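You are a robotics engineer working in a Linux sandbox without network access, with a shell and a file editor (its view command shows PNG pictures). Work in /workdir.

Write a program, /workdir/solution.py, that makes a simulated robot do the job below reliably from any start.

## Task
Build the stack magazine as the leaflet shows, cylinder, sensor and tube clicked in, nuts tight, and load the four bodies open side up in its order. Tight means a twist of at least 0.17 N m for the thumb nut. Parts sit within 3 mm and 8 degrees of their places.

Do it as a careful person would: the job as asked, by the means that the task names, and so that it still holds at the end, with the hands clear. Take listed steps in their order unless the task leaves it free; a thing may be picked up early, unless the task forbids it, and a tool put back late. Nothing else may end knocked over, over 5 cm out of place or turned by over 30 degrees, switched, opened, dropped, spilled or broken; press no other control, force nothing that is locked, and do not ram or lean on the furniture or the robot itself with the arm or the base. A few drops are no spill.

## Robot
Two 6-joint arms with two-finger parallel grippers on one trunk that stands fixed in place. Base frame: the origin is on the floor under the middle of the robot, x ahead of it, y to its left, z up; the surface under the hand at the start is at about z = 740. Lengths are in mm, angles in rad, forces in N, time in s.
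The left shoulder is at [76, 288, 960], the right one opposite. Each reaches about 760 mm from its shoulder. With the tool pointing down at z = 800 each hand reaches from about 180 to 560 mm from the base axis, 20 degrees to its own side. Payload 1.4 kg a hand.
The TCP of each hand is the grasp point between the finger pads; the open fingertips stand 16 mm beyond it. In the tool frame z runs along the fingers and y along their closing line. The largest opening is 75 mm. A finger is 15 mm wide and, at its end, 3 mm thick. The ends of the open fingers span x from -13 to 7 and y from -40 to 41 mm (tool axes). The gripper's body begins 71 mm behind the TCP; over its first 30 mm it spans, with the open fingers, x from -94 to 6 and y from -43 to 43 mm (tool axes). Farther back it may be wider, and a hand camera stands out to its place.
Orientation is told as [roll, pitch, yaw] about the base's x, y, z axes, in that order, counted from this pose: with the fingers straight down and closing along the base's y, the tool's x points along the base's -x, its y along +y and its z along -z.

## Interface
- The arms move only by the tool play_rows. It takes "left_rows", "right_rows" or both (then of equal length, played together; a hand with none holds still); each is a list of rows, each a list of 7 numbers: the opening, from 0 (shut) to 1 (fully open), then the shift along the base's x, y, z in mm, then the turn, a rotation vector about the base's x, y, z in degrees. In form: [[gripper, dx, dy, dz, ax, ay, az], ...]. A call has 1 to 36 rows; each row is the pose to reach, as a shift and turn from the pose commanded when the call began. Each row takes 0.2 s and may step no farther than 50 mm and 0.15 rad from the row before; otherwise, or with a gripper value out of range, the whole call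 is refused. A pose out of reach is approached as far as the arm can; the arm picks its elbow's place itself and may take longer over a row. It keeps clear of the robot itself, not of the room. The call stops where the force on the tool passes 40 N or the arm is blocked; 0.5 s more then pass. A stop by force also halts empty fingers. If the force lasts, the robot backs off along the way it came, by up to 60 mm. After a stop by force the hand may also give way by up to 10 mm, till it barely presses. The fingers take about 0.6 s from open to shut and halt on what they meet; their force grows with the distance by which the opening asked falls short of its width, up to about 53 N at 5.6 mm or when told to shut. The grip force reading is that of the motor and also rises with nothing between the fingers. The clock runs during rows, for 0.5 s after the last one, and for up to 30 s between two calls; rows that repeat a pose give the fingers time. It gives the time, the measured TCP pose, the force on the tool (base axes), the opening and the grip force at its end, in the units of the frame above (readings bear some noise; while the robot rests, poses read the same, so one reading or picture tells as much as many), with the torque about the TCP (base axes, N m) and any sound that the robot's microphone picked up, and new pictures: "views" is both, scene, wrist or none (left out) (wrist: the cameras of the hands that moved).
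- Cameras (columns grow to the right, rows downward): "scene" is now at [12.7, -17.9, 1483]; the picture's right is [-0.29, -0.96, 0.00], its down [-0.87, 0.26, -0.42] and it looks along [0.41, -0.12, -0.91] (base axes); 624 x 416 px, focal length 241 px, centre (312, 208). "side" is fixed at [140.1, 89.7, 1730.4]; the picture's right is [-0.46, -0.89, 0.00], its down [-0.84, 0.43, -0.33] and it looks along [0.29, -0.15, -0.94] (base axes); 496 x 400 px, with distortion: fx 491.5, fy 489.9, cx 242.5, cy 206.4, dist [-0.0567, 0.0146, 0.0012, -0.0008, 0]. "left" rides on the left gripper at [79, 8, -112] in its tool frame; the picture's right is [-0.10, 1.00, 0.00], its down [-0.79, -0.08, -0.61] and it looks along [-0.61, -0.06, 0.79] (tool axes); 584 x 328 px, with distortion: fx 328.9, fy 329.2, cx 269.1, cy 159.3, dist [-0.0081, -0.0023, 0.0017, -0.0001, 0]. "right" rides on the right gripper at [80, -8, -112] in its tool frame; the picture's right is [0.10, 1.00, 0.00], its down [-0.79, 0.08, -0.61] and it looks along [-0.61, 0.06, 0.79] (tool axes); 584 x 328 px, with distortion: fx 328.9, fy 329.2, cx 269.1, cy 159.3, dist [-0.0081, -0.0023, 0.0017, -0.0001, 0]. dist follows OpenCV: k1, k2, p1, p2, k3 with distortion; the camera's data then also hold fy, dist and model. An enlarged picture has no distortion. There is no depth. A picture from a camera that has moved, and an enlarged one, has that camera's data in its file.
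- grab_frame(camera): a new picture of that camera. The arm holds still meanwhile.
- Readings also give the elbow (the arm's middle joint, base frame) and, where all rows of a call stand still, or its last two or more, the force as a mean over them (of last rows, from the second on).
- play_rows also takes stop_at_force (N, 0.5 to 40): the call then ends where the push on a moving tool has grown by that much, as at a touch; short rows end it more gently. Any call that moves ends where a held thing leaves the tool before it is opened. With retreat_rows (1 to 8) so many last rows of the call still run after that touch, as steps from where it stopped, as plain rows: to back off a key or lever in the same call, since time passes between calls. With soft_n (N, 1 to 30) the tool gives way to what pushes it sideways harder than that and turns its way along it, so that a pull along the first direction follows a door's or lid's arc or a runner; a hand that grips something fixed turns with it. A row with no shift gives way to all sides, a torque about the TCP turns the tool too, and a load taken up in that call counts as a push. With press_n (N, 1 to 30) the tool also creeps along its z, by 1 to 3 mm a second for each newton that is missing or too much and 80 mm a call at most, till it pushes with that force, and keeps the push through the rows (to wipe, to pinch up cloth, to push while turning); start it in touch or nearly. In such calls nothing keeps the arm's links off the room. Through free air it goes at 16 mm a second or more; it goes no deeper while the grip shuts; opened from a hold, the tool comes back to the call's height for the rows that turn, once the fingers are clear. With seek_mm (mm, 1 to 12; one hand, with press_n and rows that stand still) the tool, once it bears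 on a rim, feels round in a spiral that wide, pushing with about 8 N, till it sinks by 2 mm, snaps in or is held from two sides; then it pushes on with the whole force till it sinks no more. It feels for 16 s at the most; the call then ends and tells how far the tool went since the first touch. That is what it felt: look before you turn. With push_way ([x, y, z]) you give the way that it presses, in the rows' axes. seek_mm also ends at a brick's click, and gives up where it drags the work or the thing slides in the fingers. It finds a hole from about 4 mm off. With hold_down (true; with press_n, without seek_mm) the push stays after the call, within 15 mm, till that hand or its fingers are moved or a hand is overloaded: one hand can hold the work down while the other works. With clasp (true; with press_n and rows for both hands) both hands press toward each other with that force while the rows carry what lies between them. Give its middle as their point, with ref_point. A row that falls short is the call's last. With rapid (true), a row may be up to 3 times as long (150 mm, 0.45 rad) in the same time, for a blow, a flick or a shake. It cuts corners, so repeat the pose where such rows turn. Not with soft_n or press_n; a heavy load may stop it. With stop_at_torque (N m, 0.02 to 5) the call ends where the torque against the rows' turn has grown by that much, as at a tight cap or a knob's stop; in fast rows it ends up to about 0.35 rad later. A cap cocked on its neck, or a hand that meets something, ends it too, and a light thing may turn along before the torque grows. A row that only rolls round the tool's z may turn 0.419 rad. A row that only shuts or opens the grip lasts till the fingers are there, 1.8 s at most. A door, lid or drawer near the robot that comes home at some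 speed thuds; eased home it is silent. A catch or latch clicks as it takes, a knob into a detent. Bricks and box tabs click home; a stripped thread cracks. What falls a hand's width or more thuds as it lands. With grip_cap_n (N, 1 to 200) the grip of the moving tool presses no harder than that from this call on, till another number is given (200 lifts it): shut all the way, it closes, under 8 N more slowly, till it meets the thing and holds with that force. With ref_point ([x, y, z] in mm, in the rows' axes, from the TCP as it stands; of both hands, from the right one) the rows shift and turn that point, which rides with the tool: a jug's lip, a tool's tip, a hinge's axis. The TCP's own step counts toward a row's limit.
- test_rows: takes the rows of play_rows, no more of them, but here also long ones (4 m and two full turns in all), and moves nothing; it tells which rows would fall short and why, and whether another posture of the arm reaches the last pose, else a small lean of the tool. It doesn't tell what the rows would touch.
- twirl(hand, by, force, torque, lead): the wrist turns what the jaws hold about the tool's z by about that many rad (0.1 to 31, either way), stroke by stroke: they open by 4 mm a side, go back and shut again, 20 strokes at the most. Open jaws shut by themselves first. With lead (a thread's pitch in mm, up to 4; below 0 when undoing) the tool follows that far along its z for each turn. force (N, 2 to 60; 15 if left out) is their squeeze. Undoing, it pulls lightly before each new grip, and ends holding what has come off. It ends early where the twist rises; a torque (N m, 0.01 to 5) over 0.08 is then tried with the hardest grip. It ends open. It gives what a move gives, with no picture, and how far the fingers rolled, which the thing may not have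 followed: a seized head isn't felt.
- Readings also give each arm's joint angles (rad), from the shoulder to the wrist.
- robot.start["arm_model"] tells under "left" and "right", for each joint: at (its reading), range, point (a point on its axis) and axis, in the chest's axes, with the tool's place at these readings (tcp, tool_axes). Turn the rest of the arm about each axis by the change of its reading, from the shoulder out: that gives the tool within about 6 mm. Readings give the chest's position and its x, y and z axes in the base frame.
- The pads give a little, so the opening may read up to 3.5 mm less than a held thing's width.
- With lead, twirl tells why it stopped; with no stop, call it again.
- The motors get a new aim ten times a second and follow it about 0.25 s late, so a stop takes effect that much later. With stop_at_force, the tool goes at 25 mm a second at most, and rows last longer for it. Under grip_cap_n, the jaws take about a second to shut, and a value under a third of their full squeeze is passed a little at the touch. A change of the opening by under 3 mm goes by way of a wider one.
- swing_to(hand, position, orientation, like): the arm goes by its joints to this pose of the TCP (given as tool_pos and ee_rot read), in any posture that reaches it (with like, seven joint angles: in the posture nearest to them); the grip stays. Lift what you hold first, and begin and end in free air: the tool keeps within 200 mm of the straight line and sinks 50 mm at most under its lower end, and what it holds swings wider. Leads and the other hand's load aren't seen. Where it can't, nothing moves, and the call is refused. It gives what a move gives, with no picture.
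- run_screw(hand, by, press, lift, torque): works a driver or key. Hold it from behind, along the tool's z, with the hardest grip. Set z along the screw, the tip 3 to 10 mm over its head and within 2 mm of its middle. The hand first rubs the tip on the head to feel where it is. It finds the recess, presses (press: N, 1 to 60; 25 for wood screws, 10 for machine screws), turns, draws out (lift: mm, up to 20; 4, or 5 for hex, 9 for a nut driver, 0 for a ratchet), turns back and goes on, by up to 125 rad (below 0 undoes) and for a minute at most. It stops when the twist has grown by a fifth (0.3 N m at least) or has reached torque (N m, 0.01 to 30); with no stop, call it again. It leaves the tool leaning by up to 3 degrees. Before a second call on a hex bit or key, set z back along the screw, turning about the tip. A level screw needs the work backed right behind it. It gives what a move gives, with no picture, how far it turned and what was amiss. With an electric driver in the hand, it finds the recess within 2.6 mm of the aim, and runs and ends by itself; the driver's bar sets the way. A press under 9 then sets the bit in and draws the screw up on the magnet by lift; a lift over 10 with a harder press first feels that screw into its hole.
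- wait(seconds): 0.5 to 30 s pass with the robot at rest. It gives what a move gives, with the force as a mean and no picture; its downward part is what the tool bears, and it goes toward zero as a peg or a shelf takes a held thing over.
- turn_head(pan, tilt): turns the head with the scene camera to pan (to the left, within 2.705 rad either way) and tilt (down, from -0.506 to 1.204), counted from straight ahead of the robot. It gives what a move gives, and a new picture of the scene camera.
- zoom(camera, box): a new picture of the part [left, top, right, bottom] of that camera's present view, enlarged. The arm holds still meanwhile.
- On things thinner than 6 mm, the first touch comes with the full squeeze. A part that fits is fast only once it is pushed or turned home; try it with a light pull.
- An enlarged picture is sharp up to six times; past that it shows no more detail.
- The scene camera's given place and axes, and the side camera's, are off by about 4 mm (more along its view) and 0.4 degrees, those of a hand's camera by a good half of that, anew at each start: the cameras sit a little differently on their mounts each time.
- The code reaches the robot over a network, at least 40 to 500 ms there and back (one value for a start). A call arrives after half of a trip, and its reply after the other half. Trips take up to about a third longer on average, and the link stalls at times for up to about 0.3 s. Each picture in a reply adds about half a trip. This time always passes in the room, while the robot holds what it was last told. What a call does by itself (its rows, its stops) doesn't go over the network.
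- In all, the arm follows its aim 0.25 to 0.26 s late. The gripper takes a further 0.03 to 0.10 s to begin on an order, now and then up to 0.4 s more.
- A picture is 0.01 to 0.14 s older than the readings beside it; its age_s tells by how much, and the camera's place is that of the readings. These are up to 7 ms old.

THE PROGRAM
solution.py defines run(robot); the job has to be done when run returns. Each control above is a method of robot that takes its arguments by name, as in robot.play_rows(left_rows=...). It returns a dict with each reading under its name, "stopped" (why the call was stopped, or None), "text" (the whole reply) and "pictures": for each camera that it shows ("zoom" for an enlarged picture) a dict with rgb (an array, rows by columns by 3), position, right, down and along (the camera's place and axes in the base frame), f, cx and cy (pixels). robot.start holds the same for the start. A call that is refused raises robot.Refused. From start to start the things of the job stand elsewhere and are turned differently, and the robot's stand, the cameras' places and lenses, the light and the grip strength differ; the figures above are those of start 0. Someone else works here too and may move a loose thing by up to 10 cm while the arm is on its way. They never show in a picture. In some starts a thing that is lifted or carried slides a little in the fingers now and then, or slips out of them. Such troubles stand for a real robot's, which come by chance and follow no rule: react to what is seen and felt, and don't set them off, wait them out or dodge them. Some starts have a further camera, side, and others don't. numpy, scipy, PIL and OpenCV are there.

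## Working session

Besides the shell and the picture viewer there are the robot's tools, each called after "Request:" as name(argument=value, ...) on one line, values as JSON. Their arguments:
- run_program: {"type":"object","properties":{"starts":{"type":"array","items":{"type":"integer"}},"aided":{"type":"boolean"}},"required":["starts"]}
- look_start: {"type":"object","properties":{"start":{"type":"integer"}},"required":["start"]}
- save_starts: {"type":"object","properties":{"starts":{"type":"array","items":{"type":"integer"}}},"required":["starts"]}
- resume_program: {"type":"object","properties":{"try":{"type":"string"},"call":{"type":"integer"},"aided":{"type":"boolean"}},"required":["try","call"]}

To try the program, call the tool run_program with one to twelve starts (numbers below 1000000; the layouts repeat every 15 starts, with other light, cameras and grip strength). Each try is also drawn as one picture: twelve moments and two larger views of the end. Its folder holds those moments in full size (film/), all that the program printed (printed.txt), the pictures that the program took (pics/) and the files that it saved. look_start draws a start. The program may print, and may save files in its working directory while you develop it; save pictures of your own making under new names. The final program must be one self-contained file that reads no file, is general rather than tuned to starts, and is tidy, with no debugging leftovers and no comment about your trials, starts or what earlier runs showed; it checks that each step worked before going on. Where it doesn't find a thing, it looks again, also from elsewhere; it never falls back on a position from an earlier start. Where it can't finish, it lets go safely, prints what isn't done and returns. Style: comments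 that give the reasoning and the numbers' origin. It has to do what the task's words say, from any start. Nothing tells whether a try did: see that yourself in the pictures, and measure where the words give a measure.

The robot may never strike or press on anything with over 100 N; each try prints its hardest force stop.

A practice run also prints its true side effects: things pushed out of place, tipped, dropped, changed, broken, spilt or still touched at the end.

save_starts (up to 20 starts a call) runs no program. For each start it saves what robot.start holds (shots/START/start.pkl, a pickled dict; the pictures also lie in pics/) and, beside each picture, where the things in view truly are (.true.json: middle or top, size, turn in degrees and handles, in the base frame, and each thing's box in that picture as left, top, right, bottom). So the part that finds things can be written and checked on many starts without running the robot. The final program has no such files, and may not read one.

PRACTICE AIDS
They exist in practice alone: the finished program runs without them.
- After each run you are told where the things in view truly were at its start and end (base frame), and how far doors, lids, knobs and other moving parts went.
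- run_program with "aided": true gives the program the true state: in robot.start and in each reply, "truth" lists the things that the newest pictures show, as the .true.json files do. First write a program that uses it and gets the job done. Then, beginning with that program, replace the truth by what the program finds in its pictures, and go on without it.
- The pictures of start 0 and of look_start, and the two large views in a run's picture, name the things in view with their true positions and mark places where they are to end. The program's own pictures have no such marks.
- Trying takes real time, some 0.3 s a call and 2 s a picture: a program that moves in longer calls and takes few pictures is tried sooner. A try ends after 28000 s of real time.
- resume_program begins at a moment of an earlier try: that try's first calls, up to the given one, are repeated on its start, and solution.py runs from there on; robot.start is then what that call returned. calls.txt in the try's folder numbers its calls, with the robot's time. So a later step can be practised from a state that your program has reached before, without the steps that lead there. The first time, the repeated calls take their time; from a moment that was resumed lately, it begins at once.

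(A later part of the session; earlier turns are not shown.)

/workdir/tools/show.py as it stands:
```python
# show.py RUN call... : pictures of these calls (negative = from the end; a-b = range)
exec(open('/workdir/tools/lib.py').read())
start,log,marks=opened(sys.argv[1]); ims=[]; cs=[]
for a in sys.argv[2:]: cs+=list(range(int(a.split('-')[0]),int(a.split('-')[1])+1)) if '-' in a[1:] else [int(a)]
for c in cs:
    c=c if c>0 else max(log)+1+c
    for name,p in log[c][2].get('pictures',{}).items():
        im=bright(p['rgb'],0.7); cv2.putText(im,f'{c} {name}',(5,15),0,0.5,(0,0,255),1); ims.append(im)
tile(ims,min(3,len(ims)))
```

```bash
cd /workdir; sed -i '/scene.likeness = likeness.max()/d' src/90_survey.py; cat src/87_fit.py; cat /tmp/ml.py; cat tools/lib.py; cat tools/tr.sh
```

```text
# ---------------------------------------------------------------------------
# Fitting the parts in.
# ---------------------------------------------------------------------------

BRIDGE_TOP = 51.9
PUSHER_STOP = 4.8  # the pusher's x on the base when it touches the end of its channel
PITCH = 1.0  # of the studs' M6 thread
# Where to aim beside the seat after a miss, along the camera's view and across it.
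SIDESTEPS = ((0, 0), (0, 0), (0.8, 0), (-0.8, 0), (0, 0.7), (0, -0.7), (1.5, 0), (-1.5, 0))


def miss_of(arm, place):
    """How far the held part is from that place on the base, in the base's axes, by the newest picture."""
    base = arm.cell.base
    base.doubt(0.5, 0.3 * DEG)
    sight(arm, base)
    return (inv(base.place) @ arm.tool @ arm.grip - place)[:3, 3]


def push_home(arm, seat, place):
    """Pushes the lined-up part down, the harder the surer it is in its guides; tells if it is home."""
    for force in (6, 12, 20, 30) if seat.clicks else (6, 12):
        arm.press(force, 1.6 + seat.depth / 20, views="wrist")
        if seat.clicks and arm.clicked:
            return True
        height = miss_of(arm, place)[2]
        if height < 2.6 and not seat.clicks:
            return True
        if height > seat.depth - 2.2:
            # It stands on the rim, whose height is known. That tells how far it is from the
            # camera, which the picture of a small part leaves open by a millimetre or two.
            ray = unit((arm.grip - arm.mount)[:3, 3])
            sink = arm.tool[2, :3] @ ray
            arm.taken = shifted(arm.grip, ray * np.clip((seat.depth - height) * sink / (sink ** 2 + 0.2), -2, 2))
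            return False
    return False


def edge_first(arm, aim):
    """Poses that lead the tube into its bore from aim, 3 mm above it.

    The bore leaves it only 0.5 mm a side. Tipped by 9 degrees, its low edge dips 4 mm into the
    bore. It is pushed that way while it barely rests on the rim, or it would wedge there; the
    soft arm's aim goes 7 mm too far, so that the bore's wall centres it. Then it is set upright.
    """
    bottom, level = (aim @ arm.grip)[:3, 3], unit(aim[:3, 1] * [1, 1, 0])
    steps = ((-4, 3, 9), (-4, -3.5, 9), (7, -4.5, 9), (7, -9.5, 9), (4.5, -10, 5), (0.5, -10.5, 0))
    ways = [[pose(bottom + ahead * np.cross(axis, EZ) + up * EZ, rot(tip * DEG * axis)) @ pose(-bottom) @ aim
             for ahead, up, tip in steps] for axis in (level, -level)]
    return max(ways, key=lambda way: arm.slack(np.array(way)).min())


def insert(arm, seat, place):
    """Brings the held part to its place on the base. After a miss it lifts it and tries again."""
    base, thing = arm.cell.base, arm.held
    points = thing.shape.corners * [1, 1, 0] if len(thing.kind.spins) < ROUND else np.zeros((1, 3))
    arm.travel(base.place @ shifted(place, (seat.depth + 12) * EZ) @ inv(arm.grip), look=True)
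    arm.clicked = False
    for along, across in SIDESTEPS:
        check_grip(arm)
        sight(arm, base)
        side = (inv(base.place) @ arm.tool)[:3, 1]
        above = shifted(place, along * np.cross(side, EZ) + across * side + (seat.depth + 3) * EZ)
        aim = line_up(arm, base, above, points, seat.play)
        if seat.name == "tube":
            arm.follow(edge_first(arm, aim), pace=1.6)
        else:
            arm.follow([aim, shifted(aim, -7 * EZ)], pace=1.2)
        home = push_home(arm, seat, place)
        arm.ease()
        if home:
            return
        # A light pull tells a part that is fast, though no click was heard, from a loose one.
        arm.follow([shifted(arm.tool, 5 * EZ)], pace=2, look=True)
        if seat.clicks and (arm.clicked or miss_of(arm, place)[2] < 1):
            return
        arm.follow([base.place @ shifted(above, 5 * EZ) @ inv(arm.grip)], pace=4, look=True)
    raise Trouble(f"the {thing.name} doesn't go in")


def push_to_stop(arm):
    """Slides the held pusher to the end of its channel, where its hole meets the cylinder's pin."""
    base, start = arm.cell.base, arm.tool
    way = base.place[:3, 0]
    for pushed in (4, 6.5, 9, 11.5):
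        arm.follow([shifted(arm.tool, (4 if pushed == 4 else 2.5) * way)], pace=1, look=True)
        base.doubt(1, 0.5 * DEG)
        sight(arm, base)
        if (inv(base.place) @ arm.tool @ arm.grip)[0, 3] > PUSHER_STOP - 1.2:
            break
    # The soft arm would spring forward as the fingers open.
    arm.follow([shifted(arm.tool, min((arm.tool - start)[:3, 3] @ way + 2 - pushed, 0) * way)], pace=2)


def seated(arm, thing, shift, turn):
    """Measures a fitted part, which may be that far off: its pose on the base, and the fit's support."""
    fit = arm.fit(arm.view, thing, spread(shift, turn))
    return inv(thing.host.place) @ arm.eye(arm.view)[0] @ fit.place, fit.support


def upside_down(arm, place):
    """Tells if the nut that has just been put on its stud is the wrong way up, as after a fall.
    Its faces look alike, but then it slides past the start of the thread, 6 mm down to the bridge."""
    arm.frame()
    if miss_of(arm, place)[2] > -3.5:
        return False
    check_grip(arm)  # it may only have slid in the fingers
    return miss_of(arm, place)[2] < -3.5


def round_nut(nut, yaws):
    """The upright tool's poses round a nut on its stud. At this height the pads cover the nut all
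    along its way, and their tips clear the bridge by 4 mm."""
    point = apply(nut.host.place, (*nut.seat[:2, 3], BRIDGE_TOP + 10))
    return np.array([flat_pose(*point, yaw) for yaw in yaws]).reshape(-1, 4, 4) @ pose(-DOWN @ PAD, DOWN)


def arc_round(arm, nut):
    """The yaws of the longest sweep, clockwise and about half a turn, that a hand can make round a nut."""
    out = nut.place[:3, 3] - SHOULDERS[arm.name]
    yaws = np.arctan2(out[1], out[0]) + np.arange(2.1, -2.1, -0.13)
    tools = round_nut(nut, yaws)
    free = (arm.slack(tools) > LEAST_SLACK) & (arm.cell.relief(nut).clearance(tools, cached_points(32)) > -1)
    runs = [list(run) for ok, run in itertools.groupby(range(len(free)), free.__getitem__) if ok]
    run = max(runs, key=len, default=[])
    spare = max(len(run) - 27, 0) // 2
    return yaws[run[spare:spare + 27]]


def reach_nut(cell, nut, holder):
    """Brings round a nut the fingers that can turn it the farthest; gives that arm and its sweep.
    holder is the arm that has just put the nut on its stud, if any."""
    arcs = {arm: arc_round(arm, nut) for arm in cell.arms}
    arm = max(arcs, key=lambda arm: len(arcs[arm]) * (1.4 if arm is holder else 1)
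              / (1 + arm.dislike(round_nut(nut, arcs[arm][4:5])).sum()))
    yaws = arcs[arm]
    if len(yaws) < 8:
        raise Trouble("no hand has room to turn the nut")
    if arm is holder and min(gap(arm.tool, tool)[1] for tool in round_nut(nut, yaws)) < 0.3:
        return arm, yaws
    if holder:
        leave(holder, 45)
    arm.opening = 32
    arm.travel(arm.raised(round_nut(nut, yaws)[4], 25), look=True)
    sight(arm, cell.base)
    arm.settle(shifted(round_nut(nut, yaws)[4], 14 * EZ))
    sight(arm, cell.base)
    arm.follow([round_nut(nut, yaws)[4]], pace=4)
    return arm, yaws


def regrip(arm, nut, yaws):
    """Opens the fingers, takes them back round the nut to the first of these yaws, and shuts them."""
    base = nut.host
    here = np.argmin([gap(arm.tool, tool)[1] for tool in round_nut(nut, yaws)])
    moved = arm.reply["stopped"] or gap(arm.tool, round_nut(nut, yaws)[here])[0] > 4
    arm.open(32, **({"views": "wrist"} if moved else {}))
    if moved:  # a hard twist may have taken the loose base along
        base.doubt(3, 3 * DEG)
        sight(arm, base)
    arm.follow(round_nut(nut, yaws[here::-1]), pace=40, look=True)
    for attempt in range(3):
        base.doubt(0.5, 0.3 * DEG)
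        sight(arm, base)
        if gap(arm.tool, round_nut(nut, yaws)[0])[0] < 3 + attempt:
            break
        arm.settle(round_nut(nut, yaws)[0])
    place, support = seated(arm, nut, (0.2, 0.2, 2), 0.5 * DEG)
    if support > LEAST_SUPPORT:
        nut.seat = shifted(nut.seat, (place - nut.seat)[2, 3] * EZ)
    arm.open(0)
    if not 18 < arm.width < 24:
        raise Trouble("the fingers didn't close squarely on the nut")


def turn_nut(arm, nut, turns, **options):
    """Turns the gripped nut clockwise through these angles; gives the twist that is felt at the end."""
    axis, tool = pose(nut.place[:3, 3]), arm.tool
    tools = [axis @ flat_pose(0, 0, -PITCH * turn / (2 * np.pi), -turn) @ inv(axis) @ tool for turn in turns]
    reply = arm.play([row_to(arm.reading, arm.reading_for(tool)) for tool in tools], **options)
    return reply[arm.name + "_moment"][2]


def tighten(arm, yaws, nut):
    """Runs a nut down its stud, stroke by stroke, and pulls it tight.

    Once it bears on the bridge the twist grows by 1 N m for each rad, and at about 0.4 N m the
    pads slip or the loose base turns along, which spares the thread. A stroke's stop at 0.3 N m
    includes the joints' friction, so a pull of 0.55 rad follows, and the twist must then stand well
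    over the 0.17 N m asked for. Where that friction hides some of it, a second stroke that is
    stopped at once bears the first one out.
    """
    free, bears, pulls = [0.06], False, 0  # free: the twist that is felt while the nut runs freely
    for _ in range(560 // (len(yaws) - 4)):  # 11 turns; the thread takes 6
        regrip(arm, nut, yaws)
        if bears:
            twist = turn_nut(arm, nut, np.minimum(0.05 * np.arange(1, 14), 0.55)) - np.median(free)
            if twist > (0.1 if pulls else 0.22):
                return leave(arm, 45)
            bears, pulls = False, pulls + 1
        else:
            start = arm.tool
            twist = turn_nut(arm, nut, 0.13 * np.arange(1, len(yaws) - 3), stop_at_torque=0.3)
            hard = arm.reply["stopped"] or twist - np.median(free) > 0.2
            free += [] if hard else [twist]
            bears = hard and nut.seat[2, 3] < BRIDGE_TOP + 3.5  # the picture puts it up to 2.5 mm too high
            pulls *= bool(arm.reply["stopped"] and gap(start, arm.tool)[1] < 0.7)
    raise Trouble("the nut doesn't get tight")
exec(open('/workdir/tools/lib.py').read())
MOS=pickle.load(open('/workdir/dev/mosaics.pkl','rb'))
def scene_of(key):
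    start,log,h=MOS[key]
    for n,k,r in log.values():
        for p in r.get('pictures',{}).values():
            if p['rgb'].ndim<3: p['rgb']=cv2.imdecode(p['rgb'],1)
    robot=Stub(); robot.start=start; cell=Cell(robot)
    return Scene(cell.head,mosaic_at(log,h))
import glob,os,pickle,sys
import numpy as np
np.set_printoptions(suppress=True,precision=2,linewidth=170)
_src=''.join(open(f).read() for f in sorted(glob.glob('/workdir/src/[0-9]*.py')))
exec(compile(_src,'solution_all','exec'))
open('/tmp/solution_all.py','w').write(_src)
def loadlog(n):
    return pickle.load(open(glob.glob(f'/workdir/runs/{n:03d}_*/log.pkl')[0],'rb'))
def bright(rgb,g=0.6): return ((np.clip(rgb,0,255)/255.)**g*255).astype('u1')[...,::-1].copy()
def draw(view,items,sc=2,g=0.6,crop=False,others=()):
    im=cv2.resize(bright(view.rgb,g),None,fx=sc,fy=sc,interpolation=cv2.INTER_CUBIC); allp=[]
    for k,(sh,pl) in enumerate(items):
        p=Probes(view,sh,pl,[it for j,it in enumerate(items) if j!=k]+list(others))
        for u,s in zip(p.pixels,p.signed):
            c=(u+0.5)*sc-0.5
            cv2.circle(im,(int(c[0]*16),int(c[1]*16)),14,(0,0,255) if s else (0,200,0),-1,cv2.LINE_AA,4)
        allp.append(p.pixels)
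    if crop:
        a=np.concatenate(allp)
        if len(a):
            lo=np.maximum((a.min(0)-15)*sc,0).astype(int); hi=((a.max(0)+15)*sc).astype(int)
            im=im[lo[1]:hi[1],lo[0]:hi[0]]
    return im
def tile(ims,cols,f='/tmp/a.png',w=None):
    if w: ims=[cv2.resize(i,None,fx=min(w[0]/i.shape[1],w[1]/i.shape[0]),fy=min(w[0]/i.shape[1],w[1]/i.shape[0]),interpolation=cv2.INTER_AREA) for i in ims]
    W=max(i.shape[1] for i in ims); H=max(i.shape[0] for i in ims)
    M=np.zeros((H*((len(ims)+cols-1)//cols),W*cols,3),'u1')
    for k,i in enumerate(ims): M[k//cols*H:k//cols*H+i.shape[0],k%cols*W:k%cols*W+i.shape[1]]=i
    cv2.imwrite(f,M)
def truth_pose(t):
    return flat_pose(t['centre'][0],t['centre'][1],t['foot_top_z'][0],t['yaw']*DEG)
def opened(d):
    d=glob.glob(f'/workdir/runs/{int(d):03d}_*')[0] if str(d).isdigit() else '/workdir/runs/'+d
    start,log,marks=pickle.load(open(d+'/log.pkl','rb'))
    total=len(open(d+'/calls.txt').read().strip().split('\n')); off=total-len(log)
    return start,{off+1+k:e for k,e in enumerate(log)},marks
_opened=opened
def opened(d):
    start,log,marks=_opened(d)
    for n,k,r in log.values():
        for p in r.get('pictures',{}).values():
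            if p['rgb'].ndim<3: p['rgb']=cv2.imdecode(p['rgb'],1)
    return start,log,marks
import io
class Stub: pass
def cell_at(start,marks,call):
    robot=Stub(); robot.start=start
    class U(pickle.Unpickler):
        def persistent_load(s,p):
            return {'robot':lambda:robot,'view':lambda:None,'reply':lambda:None,'cls':lambda:globals()[p[1]],'kind':lambda:KINDS[p[1]],'shape':lambda:KINDS[p[1]].shape}[p[0]]()
    cell=U(io.BytesIO(marks[max(k for k in marks if k<=call)][1])).load()[0]
    for a in cell.arms: a.__dict__.setdefault('mishaps',[])
    return cell
def arm_at(cell,log,call):
    r=log[call][2]; arm=[a for a in cell.arms if a.name in r['pictures']][0]
    for a in cell.arms: a.take(r)
    arm.view=View(r['pictures'][arm.name]); arm.reading=arm.view.pose@inv(arm.given_mount); cell.belief.fade(arm.rest,0,arm.REST); return arm
def stepf(p): s=pose_step(p); return f'{s[:3].round(1)} {(s[3:]/DEG).round(1)}'
def fmt(p): return f'{p[:3,3].round(1)} yaw {yaw_of(p)/DEG:.1f} tilt {tilt_of(p)/DEG:.1f}'
def drawfit(fit,sc=2,g=0.6):
    im=cv2.resize(bright(fit.view.rgb,g),None,fx=sc,fy=sc,interpolation=cv2.INTER_CUBIC); p=fit.probes(fit.place,4)
    for u,s in zip(p.pixels,p.signed):
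        c=(u+0.5)*sc-0.5; cv2.circle(im,(int(c[0]*16),int(c[1]*16)),14,(0,0,255) if s else (0,200,0),-1,cv2.LINE_AA,4)
    return im
def mosaic_at(log,call):
    t=[log[call+1+k][2]['pictures']['zoom'] for k in range(9)]
    return View({**t[0],'rgb':np.vstack([np.hstack([x['rgb'] for x in t[3*j:3*j+3]]) for j in range(3)])})
class Replay:
    """fake robot that gives back the logged replies"""
    class Refused(Exception): pass
    def __init__(s,start,log,n): s.start,s.log,s.n=start,log,n
    def __getattr__(s,name):
        def f(**k):
            s.n+=1
            assert s.log[s.n][0]==name,(s.n,name,s.log[s.n][0])
            return s.log[s.n][2]
        return f
def replay_at(start,log,marks,call):
    cell=cell_at(start,marks,call); cell.robot=Replay(start,log,call); cell.__dict__.setdefault('jammed',False)
    for c in cell.arms+[cell.head]:
        c.view=View(next((log[k][2]['pictures'][c.name] for k in range(call,0,-1) if k in log and c.name in log[k][2].get('pictures',{})),start['pictures'][c.name]))
    for a in cell.arms: a.reply=next(log[k][2] for k in range(call,0,-1) if 'left_ee_rot' in log[k][2])
    return cell
#!/bin/sh
# tr.sh RUNDIR from to : trace lines of these calls
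grep -v 'search scene\|fit scene\|search left\|search right\|SURVEY? base' /workdir/runs/$1/trace.txt | awk -v a=$2 -v b=$3 '{n=substr($1,2)+0; if(n>=a&&n<=b)print}' | sed 's/ *\[ */ [/g; s/  */ /g; s/^ \[//; s/; the commanded pose.*one//' | cut -c1-${4:-150}
```

```bash
cd /workdir; cat src/70_robot.py; cat src/95_job.py
```

```text
# ---------------------------------------------------------------------------
# The robot: cameras that measure, and arms that go where the belief says they truly are.
# ---------------------------------------------------------------------------

class Camera:
    """A camera whose true place differs from its reading by unknowns of the belief."""

    def __init__(self, cell, name):
        self.cell, self.name, self.belief = cell, name, cell.belief
        self.view = View(cell.robot.start["pictures"][name])  # the newest whole picture

    def frame(self):
        self.view = View(self.cell.robot.grab_frame(camera=self.name)["pictures"][self.name])
        return self.view

    def close_up(self, points, margin):
        """An enlarged picture of these points in the camera's frame, and margin mm round them."""
        pixels = self.view.project(points) + 0.5
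        size = self.view.size
        span = np.ptp(pixels, axis=0) + 2 * margin * self.view.f / points[:, 2].mean()
        span = size * np.clip((span / size).max(), 1 / 6, 1)  # past six times there is no more detail
        corner = np.clip((pixels.min(0) + pixels.max(0) - span) / 2, 0, size - span)
        box = [float(v) for v in (*corner, *(corner + span))]
        return View(self.cell.robot.zoom(camera=self.name, box=box)["pictures"]["zoom"])

    def fit(self, view, thing, loose=spread(0.15, 0.1 * DEG), doubt=None):
        """Fits a thing where the belief expects it; loose is how far it may be off besides.
        It is sought within doubt mm, or as far off and as much turned as the belief allows."""
        eye, eye_slopes = self.eye(view)
        guess, back = inv(eye) @ thing.place, inv(thing.place)
        slopes = adjoint(back) @ (thing.slopes() - eye_slopes)
        cov = slopes @ self.belief.cov @ slopes.T + loose
        joined = [seat.part for seat in self.cell.seats if seat.done and seat.part.host is thing]
        others = [(shape, back @ place) for shape, place in self.cell.items([thing, *joined], (eye[:3, 3], thing))]
        fit = Fit(view, thing.shape, guess, cov, lambda place: [(shape, place @ p) for shape, p in others] + self.own_items(),
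                  [(part.shape, part.seat) for part in joined])
        fit.slopes, fit.expected, fit.thing = slopes, cov, thing
        up, step = back[:3, 2], 6 / thing.kind.radius  # a step turns the thing's ends by 6 mm
        steps = 0 if doubt else min(round(2.5 * np.sqrt(up @ cov[3:, 3:] @ up) / step), 9)
        doubt = doubt or 3 * np.sqrt(np.linalg.eigvalsh(cov[:3, :3]).max()) + 2
        fit.search(doubt * view.f[0] / max(guess[2, 3], 60), np.outer(np.arange(-steps, steps + 1) * step, up))
        return fit.refine([width for width in (4, 2.5, 1.5, 0.8, 0.4) if width < max(2, doubt / 3)])

    def believe(self, fit):
        def miss():
            return pose_step(inv(fit.thing.place) @ self.eye(fit.view)[0] @ fit.place)

        self.belief.absorb(fit.slopes, fit.expected, fit.cov, miss)


class Head(Camera):
    def __init__(self, cell):
        super().__init__(cell, "scene")
        self.block = self.belief.add((4, 4, 7, 0.4 * DEG, 0.4 * DEG, 0.4 * DEG))  # as the task tells

    def eye(self, view):
        """The camera's true pose, and how it moves in the room with each unknown."""
        eye = view.pose @ step_pose(self.belief.mean[self.block])
        slopes = np.zeros((6, len(self.belief.mean)))
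        slopes[:, self.block] = adjoint(eye)
        return eye, slopes

    def own_items(self):
        return []

    def mosaic(self, pan):
        """The table and the leaflet in one large picture, put together from nine enlarged ones."""
        robot = self.cell.robot
        self.view = View(robot.turn_head(pan=pan, tilt=0.9)["pictures"]["scene"])
        self.belief.fade(self.block, 1, [1.5] * 3 + [0.15 * DEG] * 3)  # the neck doesn't repeat exactly
        tile = self.view.size / 4
        nearest = self.view.project(apply(inv(self.view.pose), (200, 0, TABLE_Z)))
        corner = np.clip(np.rint(nearest - tile * (1.5, 3)), 0, tile)
        tiles = [[robot.zoom(camera="scene", box=(np.tile(corner + tile * (i, j), 2) + (0, 0, *tile)).tolist())
                  ["pictures"]["zoom"] for i in range(3)] for j in range(3)]
        return View({**tiles[0][0], "rgb": np.vstack([np.hstack([t["rgb"] for t in row]) for row in tiles])})


class Arm(Camera):
    """An arm with its hand and camera.

    Its readings miss the truth by up to 6 degrees. A zero error and a slight gain error in each
    joint and a shift of its foot explain that but for a rest of about 0.8 mm and 0.15 degrees,
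    which is new after each move (backlash, mostly) and four times as large while it presses.
    The sizes of all these errors were fitted to pictures of things whose places were known.
    """

    MIDDLE = np.array([0, 0.6, 1.4, 1.0, 0, 0])  # a usual posture, from which the gain errors count
    ZEROS, GAINS = np.array([1, 1.2, 1.2, 2.5, 2, 3.3]) * DEG, np.array([-5, 0, -9, -10, 5, 0]) / 1000
    REST = np.array([0.8, 0.8, 0.6, 0.15 * DEG, 0.15 * DEG, 0.15 * DEG])

    def __init__(self, cell, hand):
        super().__init__(cell, hand)
        self.zeros, self.gains, self.foot, self.rest = map(
            self.belief.add, (self.ZEROS, [0.008] * 6, [25.0] * 3, self.REST))
        self.belief.mean[self.gains] = self.GAINS
        self.take(cell.robot.start)
        # In the first posture the errors nearly cancel at the fingertips.
        slopes = adjoint(pose(-self.reading[:3, 3])) @ self.slopes(self.reading)
        self.belief.observe(slopes[:3], (self.reading - self.tool)[:3, 3], (5, 5, 3))
        start, model = cell.robot.start, cell.robot.start["arm_model"][hand]
        tool = (pose(start["chest position"], np.transpose(start["chest axes"]))
                @ pose(model["tcp"], np.transpose(model["tool_axes"])))
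        self.given_mount = self.mount = step_pose(pose_step(inv(tool) @ self.view.pose))
        self.opening = FULL_OPENING  # as ordered
        self.held = None  # the thing in the fingers
        self.taken = self.grip = None  # its pose in the tool's frame: as taken, and as last seen
        self.clicked = self.calibrated = False
        self.errand, self.mishaps = PARKS[hand], []  # where it last went, and where that ended in trouble

    def take(self, reply):
        self.reply = reply
        axes = Rotation.from_euler("xyz", reply[self.name + "_ee_rot"]).as_matrix() @ DOWN
        self.reading = pose(reply[self.name + "_tool_pos"], axes)
        self.width = reply[self.name + "_gripper_width"]

    def true(self, reading):
        angles, points, axes = posture(self.name, reading)
        mean = self.belief.mean
        tool = bend(reading, points, axes, mean[self.zeros] + mean[self.gains] * (angles - self.MIDDLE))
        return shifted(tool, mean[self.foot]) @ step_pose(mean[self.rest])

    def reading_for(self, tool):
        reading = tool
        for _ in range(4):
            reading = reading @ inv(self.true(reading)) @ tool
        return reading

    @property
    def tool(self):
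        return self.true(self.reading)

    def slopes(self, reading):
        """How the hand moves in the room with each of the belief's unknowns."""
        tool = self.true(reading)
        angles = posture(self.name, reading)[0]
        _, points, axes = posture(self.name, shifted(tool, -self.belief.mean[self.foot]))
        slopes = np.zeros((6, len(self.belief.mean)))
        slopes[:, self.zeros] = np.c_[np.cross(points + self.belief.mean[self.foot], axes), axes].T
        slopes[:, self.gains] = slopes[:, self.zeros] * (angles - self.MIDDLE)
        slopes[:3, self.foot] = np.eye(3)
        slopes[:, self.rest] = adjoint(tool)
        return slopes

    def eye(self, view):
        reading = view.pose @ inv(self.given_mount)
        return self.true(reading) @ self.mount, self.slopes(reading)

    def own_items(self, held=True):
        items = [(cached_hand(round(self.width)), inv(self.mount))]
        if held and self.held:
            items.append((self.held.shape, inv(self.mount) @ self.grip))
        return items

    def find_fingers(self):
        """Measures where the camera sits on the hand, by the outline of the open fingers."""
        cov = adjoint(self.given_mount) @ spread((2, 2, 3), 0.25 * DEG) @ adjoint(self.given_mount).T
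        fit = Fit(self.view, hand_shape(FULL_OPENING), inv(self.given_mount), cov)
        fit.search(20).refine([2, 1, 0.6, 0.4])
        if fit.support > 0.65:
            self.mount = inv(fit.place)
        return fit.support > 0.65

    def look_at_held(self, view, slide):
        """Measures how the held thing lies in the fingers, with the base behind it. The pads centre
        it and square it; since then it may have slid by slide mm, mostly downward."""
        cov = spread(np.multiply((1, 0.3, 1), 1 + slide / 4), np.multiply((0.5, 1.5, 0.5), (1 + slide) * DEG))
        cov[:3, :3] += slide ** 2 * np.outer(self.tool[2, :3], self.tool[2, :3])
        cov = adjoint(inv(self.taken)) @ cov @ adjoint(inv(self.taken)).T
        base = inv(self.eye(view)[0]) @ self.cell.base.place
        behind = [(shape, base @ place) for shape, place in self.cell.parts_of(self.cell.base)]
        fit = Fit(view, self.held.shape, inv(self.mount) @ self.taken, cov, lambda _: self.own_items(False) + behind)
        return fit.search((4 + 2 * slide) * view.f[0] / 140).refine([1.5, 0.8, 0.4, 0.25])

    def joints(self, tools):
        """The joints' readings at these true poses, but for the small errors."""
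        mean = self.belief.mean
        return posture(self.name, pose(-mean[self.foot]) @ tools)[0] - mean[self.zeros]

    def slack(self, tools):
        """How far (rad) the tightest joint is from its end; below zero the pose is out of reach.
        Each 2 mm that are left of the arm's length, or beside the robot's own body, count as 0.01 rad."""
        angles = self.joints(tools)
        room = np.minimum(angles - JOINT_LOW, JOINT_HIGH - angles).min(-1)
        bent = angles[..., 2] - FOREARM_BEND + min(self.belief.mean[self.zeros[2]], 0)
        length = UPPER_ARM * FOREARM / (UPPER_ARM + FOREARM) * bent * np.abs(bent) / 2
        return np.minimum(room, np.minimum(0.025 + length / 200, 0.05 + trunk_room(self.name, tools) / 200))

    def dislike(self, tools):
        """A cost for poses like those at which something went wrong, so that a new try differs."""
        cost = np.zeros(np.shape(tools)[:-2])
        for mishap in self.mishaps:
            far = ((tools - mishap)[..., :2, 3] ** 2).sum(-1) / 50 ** 2
            turned = ((tools - mishap)[..., :3, :3] ** 2).sum((-1, -2)) / 0.5 ** 2
            cost += np.exp(-far - turned)
        return cost

    def call(self, control, **arguments):
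        reply = getattr(self.cell.robot, control)(**arguments)
        for arm in self.cell.arms:
            arm.take(reply)
        self.belief.fade(self.rest, 0, self.REST)
        self.clicked |= "snap" in reply.get("heard", "")
        if self.name in reply.get("pictures", {}):
            self.view = View(reply["pictures"][self.name])
            self.reading = self.view.pose @ inv(self.given_mount)  # steadier than the tool's own reading
        return reply

    def play(self, steps, **options):
        """Plays rows, each a shift and a rotation vector."""
        rows = [[float(v) for v in (self.opening / FULL_OPENING, *step[:3], *step[3:] / DEG)] for step in steps]
        reply = self.call("play_rows", **{self.name + "_rows": rows}, **options)
        if self.held and self.width < 4:
            thing, self.held = self.held, None
            raise Trouble(f"the {thing.name} has slipped out of the fingers")
        return reply

    def play_poses(self, readings, origin, **options):
        """Goes from the reading origin through the others. An arm that counts as blocked right at
        its goal only sticks in its joints."""
        stopped = self.play([row_to(origin, reading) for reading in readings], **options)["stopped"]
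        if (stopped and "blocked" not in stopped) or norm((self.reading - readings[-1])[:3, 3]) > 20:
            raise Trouble(f"the {self.name} arm was held up ({stopped or 'short of its goal'})")

    def follow(self, path, pace=30.0, look=False, **options):
        """Moves along true poses at up to pace mm a row, easing in and out."""
        path = [self.reading] + [self.reading_for(tool) for tool in path]
        steps = [pose_step(inv(a) @ b) for a, b in zip(path, path[1:])]
        # Rows may turn by 0.15 rad, so 0.1 rad counts as much as 30 mm.
        marks = np.cumsum([0] + [max(norm(s[:3]), 300 * norm(s[3:]), 1e-3) for s in steps])
        count = int(np.ceil(marks[-1] / pace)) + 2 * (marks[-1] > 10)
        speeds = np.minimum(np.minimum(np.arange(count) + 1, count - np.arange(count)), 3)
        poses = []
        for mark in np.cumsum(speeds) / speeds.sum() * marks[-1]:
            k = min(np.searchsorted(marks, mark), len(steps))
            poses.append(between(path[k - 1], path[k], (mark - marks[k - 1]) / (marks[k] - marks[k - 1])))
        origin, most = path[0], min(int(840 / pace), 35)  # rows in one call, for under half a turn
        while poses:
            batch, poses = poses[:most], poses[most:]
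            if poses or not look:
                self.play_poses(batch, origin, **options)
            else:  # one more row lets it come to rest for the picture
                self.play_poses(batch + batch[-1:], origin, views="wrist", **options)
            origin = batch[-1]

    def settle(self, tool):
        """Comes down on a pose from 9 mm above it, and takes a picture.

        A joint sticks till its aim is about 2 mm off at the tool. A shrinking circle leaves every
        joint in the middle of that band, so the arm ends within about 0.4 mm of its usual miss.
        """
        shift, turn = gap(self.tool, tool)
        if shift > 25 or turn > 0.1:
            self.follow([shifted(tool, 9 * EZ)], pace=12)
        heights = np.r_[5, np.linspace(9, 7, 8), 5.5, 4, 2.5, 1.3, 0.4, 0]
        radii = np.r_[1.5, np.linspace(3, 0, 8), np.zeros(6)]
        way = radii[:, None] * np.resize(spokes(EZ, 5), (len(radii), 3)) + np.outer(heights, EZ)
        self.play_poses([self.reading_for(shifted(tool, step)) for step in way], self.reading, views="wrist")

    def press(self, force, seconds, **options):
        """Pushes straight down. The push stays till the arm is moved or eased."""
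        way = unit((self.reading_for(shifted(self.tool, -5 * EZ)) - self.reading)[:3, 3])
        self.play(np.zeros((round(seconds / 0.2), 6)), press_n=force, push_way=way.tolist(), **options)
        self.belief.fade(self.rest, 0, 4 * self.REST)

    def ease(self):
        """Takes a push off again; the soft arm's aim lies a millimetre deeper for each newton of it."""
        self.press(1, 1.2)

    def open(self, opening, **options):
        self.opening = min(opening, FULL_OPENING)
        return self.play(np.zeros((2, 6)), **options)

    def drop(self):
        """Lets the held thing fall. From a standstill and at full speed, both pads leave it at once."""
        self.held, self.opening = None, FULL_OPENING
        self.call("play_rows", **{self.name + "_rows": [[opening] + [0.0] * 6 for opening in [0.0] * 5 + [1.0] * 2]})

    def raised(self, tool, height, least=0.04):
        """The pose that much higher, drawn back toward the shoulder if the reach is too short."""
        tool = shifted(tool, height * EZ)
        back = unit((SHOULDERS[self.name] - tool[:3, 3]) * [1, 1, 0])
        options = [shifted(tool, back * k) for k in range(0, 200, 5)]
        slack = self.slack(options)
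        return options[np.argmax(slack >= min(least, slack.max()))]

    def vantage(self, point, roll, height):
        """A pose above a point, or as near to that as the arm gets, with the hand rolled so far."""
        out = unit((point - SHOULDERS[self.name]) * [1, 1, 0])
        axes = rot(np.arctan2(out[1], out[0]) * EZ) @ rot(-15 * DEG * EY) @ rot(roll * EZ) @ DOWN
        return self.raised(pose(point - 10 * out, axes), height, 0.15)

    def climb(self, tool, relief, points):
        """Poses that lead up from this one till these points of the hand are well clear of everything."""
        poses = [tool]
        while relief.clearance(poses[-1], ((), (), points)) < 6 and len(poses) < 50:
            poses.append(self.raised(tool, 6 * len(poses)))
        return poses

    def way_across(self, start, end, relief, points):
        """Poses from start to end with all joints turning evenly, so that each of them is in reach.
        They are well clear of the things, and no nearer to the robot or the wall than need be."""
        zeros, foot = self.belief.mean[self.zeros], self.belief.mean[self.foot]
        ends = self.joints(np.array([start, end]))
        low, high = np.minimum(ends, JOINT_LOW + 0.06), np.maximum(ends, JOINT_HIGH - 0.06)
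        best, spare = None, -12  # that much of the margin may be given up
        for detour in detours():
            stops = ends[0], *np.clip(ends + detour, low, high), ends[1]
            angles = np.vstack([np.linspace(a, b, int(np.abs(b - a).max() / 0.04) + 2) for a, b in zip(stops, stops[1:])])
            tools = pose(foot) @ tool_at(self.name, angles + zeros)
            room = np.minimum(trunk_room(self.name, tool_at(self.name, angles)),
                              self.cell.wall - 20 - apply(tools, points)[..., 1].max(-1))
            room = room.min() - min(0, room[0], room[-1])
            if room > spare and relief.clearance(tools, ((), (), points)).min() > 3:
                best, spare = tools, room
                if spare > -3:
                    break
        if best is None:
            raise Trouble(f"the {self.name} arm finds no free way")
        return best

    def travel(self, goal, headroom=0, **options):
        """Goes up, across and down to goal, clear of all that is known and of whatever else may
        stand headroom mm high. The other arm makes room first."""
        for other in self.cell.arms:
            if other is not self and goal is not PARKS[self.name]:
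                other.park()
        self.errand = goal
        relief = Relief(self.cell.items() + self.cell.easel, headroom)
        points = np.vstack(cached_points(round(max(self.opening, self.width))))
        if self.held:
            points = np.r_[points, apply(self.grip, self.held.shape.corners)]
        up, down = self.climb(self.tool, relief, points), self.climb(goal, relief, points)
        across = self.way_across(up[-1], down[-1], relief, points)
        # The errors also change a little with the posture, in ways that the belief doesn't model.
        change = np.sqrt(norm(self.joints(goal) - self.joints(self.tool)))
        self.belief.fade(np.r_[self.zeros, self.foot], 1, np.multiply([0.12 * DEG] * 6 + [1] * 3, change))
        self.follow([*up[1:], *across, *down[::-1]], **options)

    def park(self):
        """Goes home, over the highest that a stray part could stand: the tube on the bridge."""
        if gap(self.tool, PARKS[self.name])[0] > 50:
            self.travel(PARKS[self.name], headroom=135)

    def viewpoint(self, eyes, target):
        """The handiest pose that puts the camera at one of these eyes (the first are the best) with
        the target above the fingers in its picture, and what that costs."""
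        angles = itertools.product(range(0, 360, 15), range(-20, 41, 10), range(-30, 31, 15))
        axes = Rotation.from_euler("ZYX", list(angles), degrees=True).as_matrix() @ DOWN
        tools = np.tile(np.eye(4), (len(eyes), len(axes), 1, 1))
        tools[..., :3, :3], tools[..., :3, 3] = axes, eyes[:, None] - axes @ self.mount[:3, 3]
        points = np.einsum("ei,aij->eaj", target - eyes, axes @ self.mount[:3, :3])
        share = self.view.project(points) / self.view.size
        good = (np.abs(share - (0.47, 0.24)) < (0.3, 0.1)).all(-1) & (self.slack(tools) > 0.1)
        if good.any():
            good[good] = self.cell.relief().clearance(tools[good], ((), (), np.vstack(cached_points(FULL_OPENING)))) > 0
        costs = np.linalg.norm(tools - self.tool, axis=-2) @ (1, 0, 1, 0.01) + np.linspace(0, 1, len(eyes))[:, None]
        costs += 3 * self.dislike(tools)
        best = np.unravel_index(np.where(good, costs, np.inf).argmin(), good.shape)
        return tools[best], costs[best] if good.any() else np.inf


def row_to(origin, goal):
    return np.r_[goal[:3, 3] - origin[:3, 3], rotvec(goal @ inv(origin))]


@functools.lru_cache(None)
def cached_hand(opening):
    return hand_shape(opening)


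@functools.lru_cache(None)
def cached_points(opening):
    return hand_points(opening)


# ---------------------------------------------------------------------------
# The job: the leaflet's steps in their order, each one checked.
# ---------------------------------------------------------------------------

def relocate(move):
    take(move.arm, move.thing, move.hold, move.width)
    put(move.arm, move.goal)


def stand_up(cell, thing):
    """Turns a thing that has tumbled the right way up again."""
    for _ in range(9):
        if tilt_of(thing.place) < 0.5:
            return
        relocate(plan_turn(cell, thing))
        if tilt_of(thing.place) < 0.5:
            inspect(cell, thing)  # while it lay, its two ends may have been mistaken
        if thing.lost:
            break
    raise Trouble(f"the {thing.name} doesn't get upright")


def flip_nut(arm):
    """Takes a nut that has proved to be upside down off its stud, and turns it over on the table."""
    nut = arm.held
    arm.follow([shifted(arm.tool, 25 * EZ)], pace=3)
    set_aside(arm)
    sight(arm, nut)
    nut.rest = nut.rest @ nut.kind.resting(rot(np.pi * EY))
    stand_up(arm.cell, nut)


def bring_base(cell):
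    """Drags the base to where the hands can work on it, after clearing the way."""
    for _ in range(14):
        move = plan_drag(cell)
        if not move:
            return
        if in_lane(cell, move):
            relocate(plan_aside(cell, move, move.goal))
        else:
            drag(move)
    raise Trouble("the base doesn't get to a good place")


def fill(cell, seat):
    """Brings a part to its seat, by way of the table if one grip won't do; gives the arm."""
    if not cell.loose(seat.name):
        raise Trouble(f"the {seat.name} can't be found")
    if seat.name == "sensor":
        find_window(cell, cell.loose("sensor")[0])
    for _ in range(6):
        move, ends_there = plan_step(cell, seat)
        if ends_there:
            arm, place = move.arm, inv(cell.base.place) @ move.goal
            take(arm, move.thing, move.hold, move.width)
            (drop_in if seat.name.endswith("body") else insert)(arm, seat, place)
            if seat.name == "nut" and upside_down(arm, place):
                flip_nut(arm)
                continue
            if seat.name == "pusher":
                push_to_stop(arm)
                place[0, 3] = PUSHER_STOP - 0.5
            seat.part, move.thing.host, move.thing.seat = move.thing, cell.base, place
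            arm.held = None
            if seat.name != "nut":
                leave(arm, 45)
            return arm
        relocate(move)
    raise Trouble(f"the {seat.name} can't be brought to its place")


def confirm(cell, arm, seat):
    """Checks by pictures, from up to three sides, that a part sits where it should. If it doesn't,
    it counts as loose again."""
    thing, base = seat.part, cell.base
    for _ in range(3):
        arm = arm or look_at(cell, thing)
        base.doubt(0.5, 0.3 * DEG)
        sight(arm, base)
        place, support = seated(arm, thing, 1.5, 1.5 * DEG)
        shift, turn = gap(thing.seat, place)
        if support > LEAST_SUPPORT and shift < 2.5 and turn < 4 * DEG:
            return
        arm.mishaps.append(arm.tool)
        arm = None
    seat.part = None
    thing.lay(base.place @ place, 2, 2 * DEG)
    raise Trouble(f"the {thing.name} doesn't sit as it should")


def work(cell, attempt):
    """Looks at the table and goes on from the first step that isn't done."""
    survey(cell, pan=(0.0, 0.2, -0.2)[attempt % 3])
    if cell.base.lost:
        raise Trouble("the base can't be found")
    if cell.jammed:
        unjam(cell)
        survey(cell, pan=0.0)
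    for thing in cell.loose():
        stand_up(cell, thing)
    bring_base(cell)
    for seat in cell.seats:
        if seat.done:
            continue
        arm = None if seat.part else fill(cell, seat)
        if seat.name == "nut":
            tighten(*reach_nut(cell, seat.part, arm), seat.part)
        elif seat.name.endswith("body"):
            seen = confirm_top(cell)
            if len(cell.stack) in (1, 4) and not (centre_lowest(cell) or seen):
                raise Trouble(f"the {seat.name} isn't seen on the channel's floor")
        else:
            confirm(cell, arm, seat)
        seat.done = True


def let_go(arm):
    """Frees a hand after a trouble: it sets down what it still holds, and rises."""
    thing = arm.held
    if thing and arm.width > 4:
        arm.follow([arm.raised(arm.tool, 30)], pace=8)
        set_aside(arm)
    elif arm.tool[2, 3] < TABLE_Z + 160:
        leave(arm, 50)
    arm.held = None


def run(robot):
    cell = Cell(robot)
    for arm in cell.arms:
        arm.find_fingers()
    failures = []  # how many steps were done at each trouble
    while len(failures) < 20 and failures[-6:].count(sum(seat.done for seat in cell.seats)) < 6:
        try:
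            for arm in cell.arms if failures else ():
                let_go(arm)
            work(cell, failures.count(sum(seat.done for seat in cell.seats)))
            for arm in cell.arms:
                arm.park()
            print("The stack magazine is built and loaded.")
            return
        except (Trouble, robot.Refused) as trouble:
            print(f"Trouble: {trouble}.")
            failures.append(sum(seat.done for seat in cell.seats))
            for arm in cell.arms:
                arm.mishaps += [] if arm.errand is PARKS[arm.name] else [arm.errand]
    for arm in cell.arms:
        with contextlib.suppress(Trouble, robot.Refused):
            let_go(arm)
            arm.park()
    print("Not done:", ", ".join(seat.name for seat in cell.seats if not seat.done) or "any step")
```

```bash
cd /workdir; grep -n -i "tight\|trouble\|reach_nut" runs/052_start92/trace.txt | head -40; tools/tr.sh 052_start92 175 260 170 | head -230
```

```text
110:[223 735s] !!!!! TROUBLE the nut doesn't get tight < run run work new tighten
168:[336 998s] !!!!! TROUBLE the nut doesn't get tight < run run work new tighten
226:[449 1262s] !!!!! TROUBLE the nut doesn't get tight < run run work new tighten
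235:[463 1276s] !!!!! TROUBLE no hand has room to turn the nut < run run work new reach_nut
244:[473 1298s] !!!!! TROUBLE no hand has room to turn the nut < run run work new reach_nut
253:[483 1321s] !!!!! TROUBLE no hand has room to turn the nut < run run work new reach_nut
177 622s] fit right nut sup 0.27 innov [0.1 -0.2 6.4] [0.1 0. -0. ]
179 630s] nut h 55.94 rows 23 twist -0.11 stopped in row 19 (right hand)
181 639s] fit right nut sup 0.27 innov [0.1 -0.2 6.3] [0.1 0. -0. ]
183 643s] nut h 55.94 rows 23 twist -0.28 stopped in row 3 (right hand):
185 649s] fit right nut sup 0.26 innov [-0. -0.2 6.1] [0.1 0. -0. ]
187 653s] nut h 55.94 rows 23 twist -0.14 stopped in row 3 (right hand):
189 658s] fit right nut sup 0.29 innov [0.1 -0.2 6.1] [0.1 0. -0. ]
191 662s] nut h 55.94 rows 23 twist -0.23 stopped in row 3 (right hand):
193 668s] fit right nut sup 0.26 innov [0.1 -0.2 6.2] [0.1 0. -0. ]
195 671s] nut h 55.94 rows 23 twist -0.28 stopped in row 2 (right hand):
197 676s] fit right nut sup 0.28 innov [0. -0.2 6.2] [0.1 0. -0. ]
199 680s] nut h 55.94 rows 23 twist -0.24 stopped in row 3 (right hand):
201 686s] fit right nut sup 0.30 innov [0. -0.2 6.1] [0.1 0. -0. ]
203 690s] nut h 55.94 rows 23 twist -0.21 stopped in row 3 (right hand):
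205 695s] fit right nut sup 0.28 innov [0. -0.2 6.3] [0.1 0. -0. ]
207 699s] nut h 55.94 rows 23 twist -0.31 stopped in row 3 (right hand):
209 704s] fit right nut sup 0.27 innov [0.1 -0.2 6.1] [0.1 0. -0. ]
211 708s] nut h 55.94 rows 23 twist -0.17 stopped in row 3 (right hand):
213 713s] fit right nut sup 0.27 innov [0.1 -0.2 6.1] [0.1 0. -0. ]
215 717s] nut h 55.94 rows 23 twist -0.2 stopped in row 3 (right hand):
217 722s] fit right nut sup 0.28 innov [0. -0.2 6.2] [0.1 0. -0. ]
219 726s] nut h 55.94 rows 23 twist -0.27 stopped in row 2 (right hand):
221 732s] fit right nut sup 0.28 innov [0. -0.2 6.3] [0.1 0. -0. ]
223 735s] nut h 55.94 rows 23 twist -0.19 stopped in row 3 (right hand):
223 735s] !!!!! TROUBLE the nut doesn't get tight < run run work new tighten
237 749s] -- drag None base [447.9 -59.2 740. ] yaw 78.6 tilt 0.0 
240 782s] nut arm right [6, 27]
242 786s] fit right nut sup 0.24 innov [0. -0.2 6.3] [0.1 0. -0. ]
244 790s] nut h 55.94 rows 23 twist -0.21 stopped in row 3 (right hand):
246 795s] fit right nut sup 0.28 innov [0. -0.2 6.2] [0.1 0. -0. ]
248 799s] nut h 55.94 rows 23 twist -0.2 stopped in row 3 (right hand):
250 804s] fit right nut sup 0.27 innov [0. -0.2 6.1] [0.1 0. -0. ]
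252 808s] nut h 55.94 rows 23 twist -0.19 stopped in row 3 (right hand):
254 813s] fit right nut sup 0.26 innov [0. -0.3 6.2] [0.1 -0. -0. ]
256 817s] nut h 55.94 rows 23 twist -0.18 stopped in row 3 (right hand):
258 822s] fit right nut sup 0.27 innov [0.1 -0.2 6.4] [0.1 0.1 -0. ]
260 825s] nut h 55.94 rows 23 twist -0.2 stopped in row 2 (right hand):
```

```bash
cd /workdir; tools/tr.sh 052_start92 120 181 170; python3 tools/show.py 052_start92 157 161 165 169 173 177; grep -h "nut h" runs/052_start{82,83,85,86,87,88,89,90,91,93}/trace.txt | sed 's/  */ /g' | awk '{print $5,$7,$9,$10,$13}' | paste -sd'|' | cut -c1-6000
```

```text
137 494s] fit right nut sup 0.56 innov [-0.1 -0.1 -1.1] [0.1 -0. -0. ]
142 510s] fit right nut sup 0.09 innov [0.1 -0.1 2.7] [0. 0. -0.]
147 526s] fit right nut sup 0.07 innov [0.1 -0.1 2.7] [0. 0.1 -0. ]
152 542s] fit right nut sup 0.26 innov [0.1 -0.3 8.1] [0.1 0.1 -0. ]
157 558s] fit right nut sup 0.29 innov [0.1 -0.3 8.1] [0.1 0.1 -0. ]
162 574s] fit right nut sup 0.29 innov [0.1 -0.3 7.6] [0.1 0. -0. ]
167 590s] fit right nut sup 0.28 innov [0.1 -0.3 7.4] [0.1 0. -0. ]
172 607s] fit right nut sup 0.28 innov [0.1 -0.2 7. ] [0.1 0. -0. ]
177 622s] fit right nut sup 0.27 innov [0.1 -0.2 6.4] [0.1 0. -0. ]
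179 630s] nut h 55.94 rows 23 twist -0.11 stopped in row 19 (right hand)
181 639s] fit right nut sup 0.27 innov [0.1 -0.2 6.3] [0.1 0. -0. ]
52.48 23 -0.13 stopped 22|51.92 13 0.59  |52.53 23 -0.14 stopped 19|52.06 13 0.26  |52.07 23 -0.02 stopped 2|51.78 13 0.45  |52.72 23 -0.04 stopped 19|52.40 13 0.4  |53.26 23 -0.1 stopped 19|52.99 13 0.27  |52.75 23 -0.06 stopped 18|52.48 13 0.31  |54.37 23 0.02 stopped 18|54.03 13 0.5  |52.98 23 -0.11 stopped 19|52.62 13 0.42  |53.70 23 -0.07 stopped 18|53.45 13 0.33  |52.69 23 -0.08 stopped 20|52.25 13 0.57  |54.47 23 -0.06 stopped 19|54.21 13 0.58  |52.18 23 -0.13 stopped 19|51.73 13 0.72  |53.54 23 -0.17 stopped 21|53.16 13 0.54  |53.17 23 -0.1 stopped 19|52.78 13 0.32  |52.60 23 -0.09 stopped 18|52.46 13 0.5  |53.03 23 -0.14 stopped 18|52.81 13 0.42  |53.39 23 -0.13 stopped 18|53.05 13 0.51  |52.97 23 -0.09 stopped 19|52.61 13 0.28  |52.36 23 -0.08 stopped 19|52.19 13 0.59  |52.72 23 -0.05 stopped 20|52.16 13 0.23  |52.03 23 -0.12 stopped 3|52.20 13 0.41  |52.59 23 -0.18 stopped 17|52.37 13 0.54  
```

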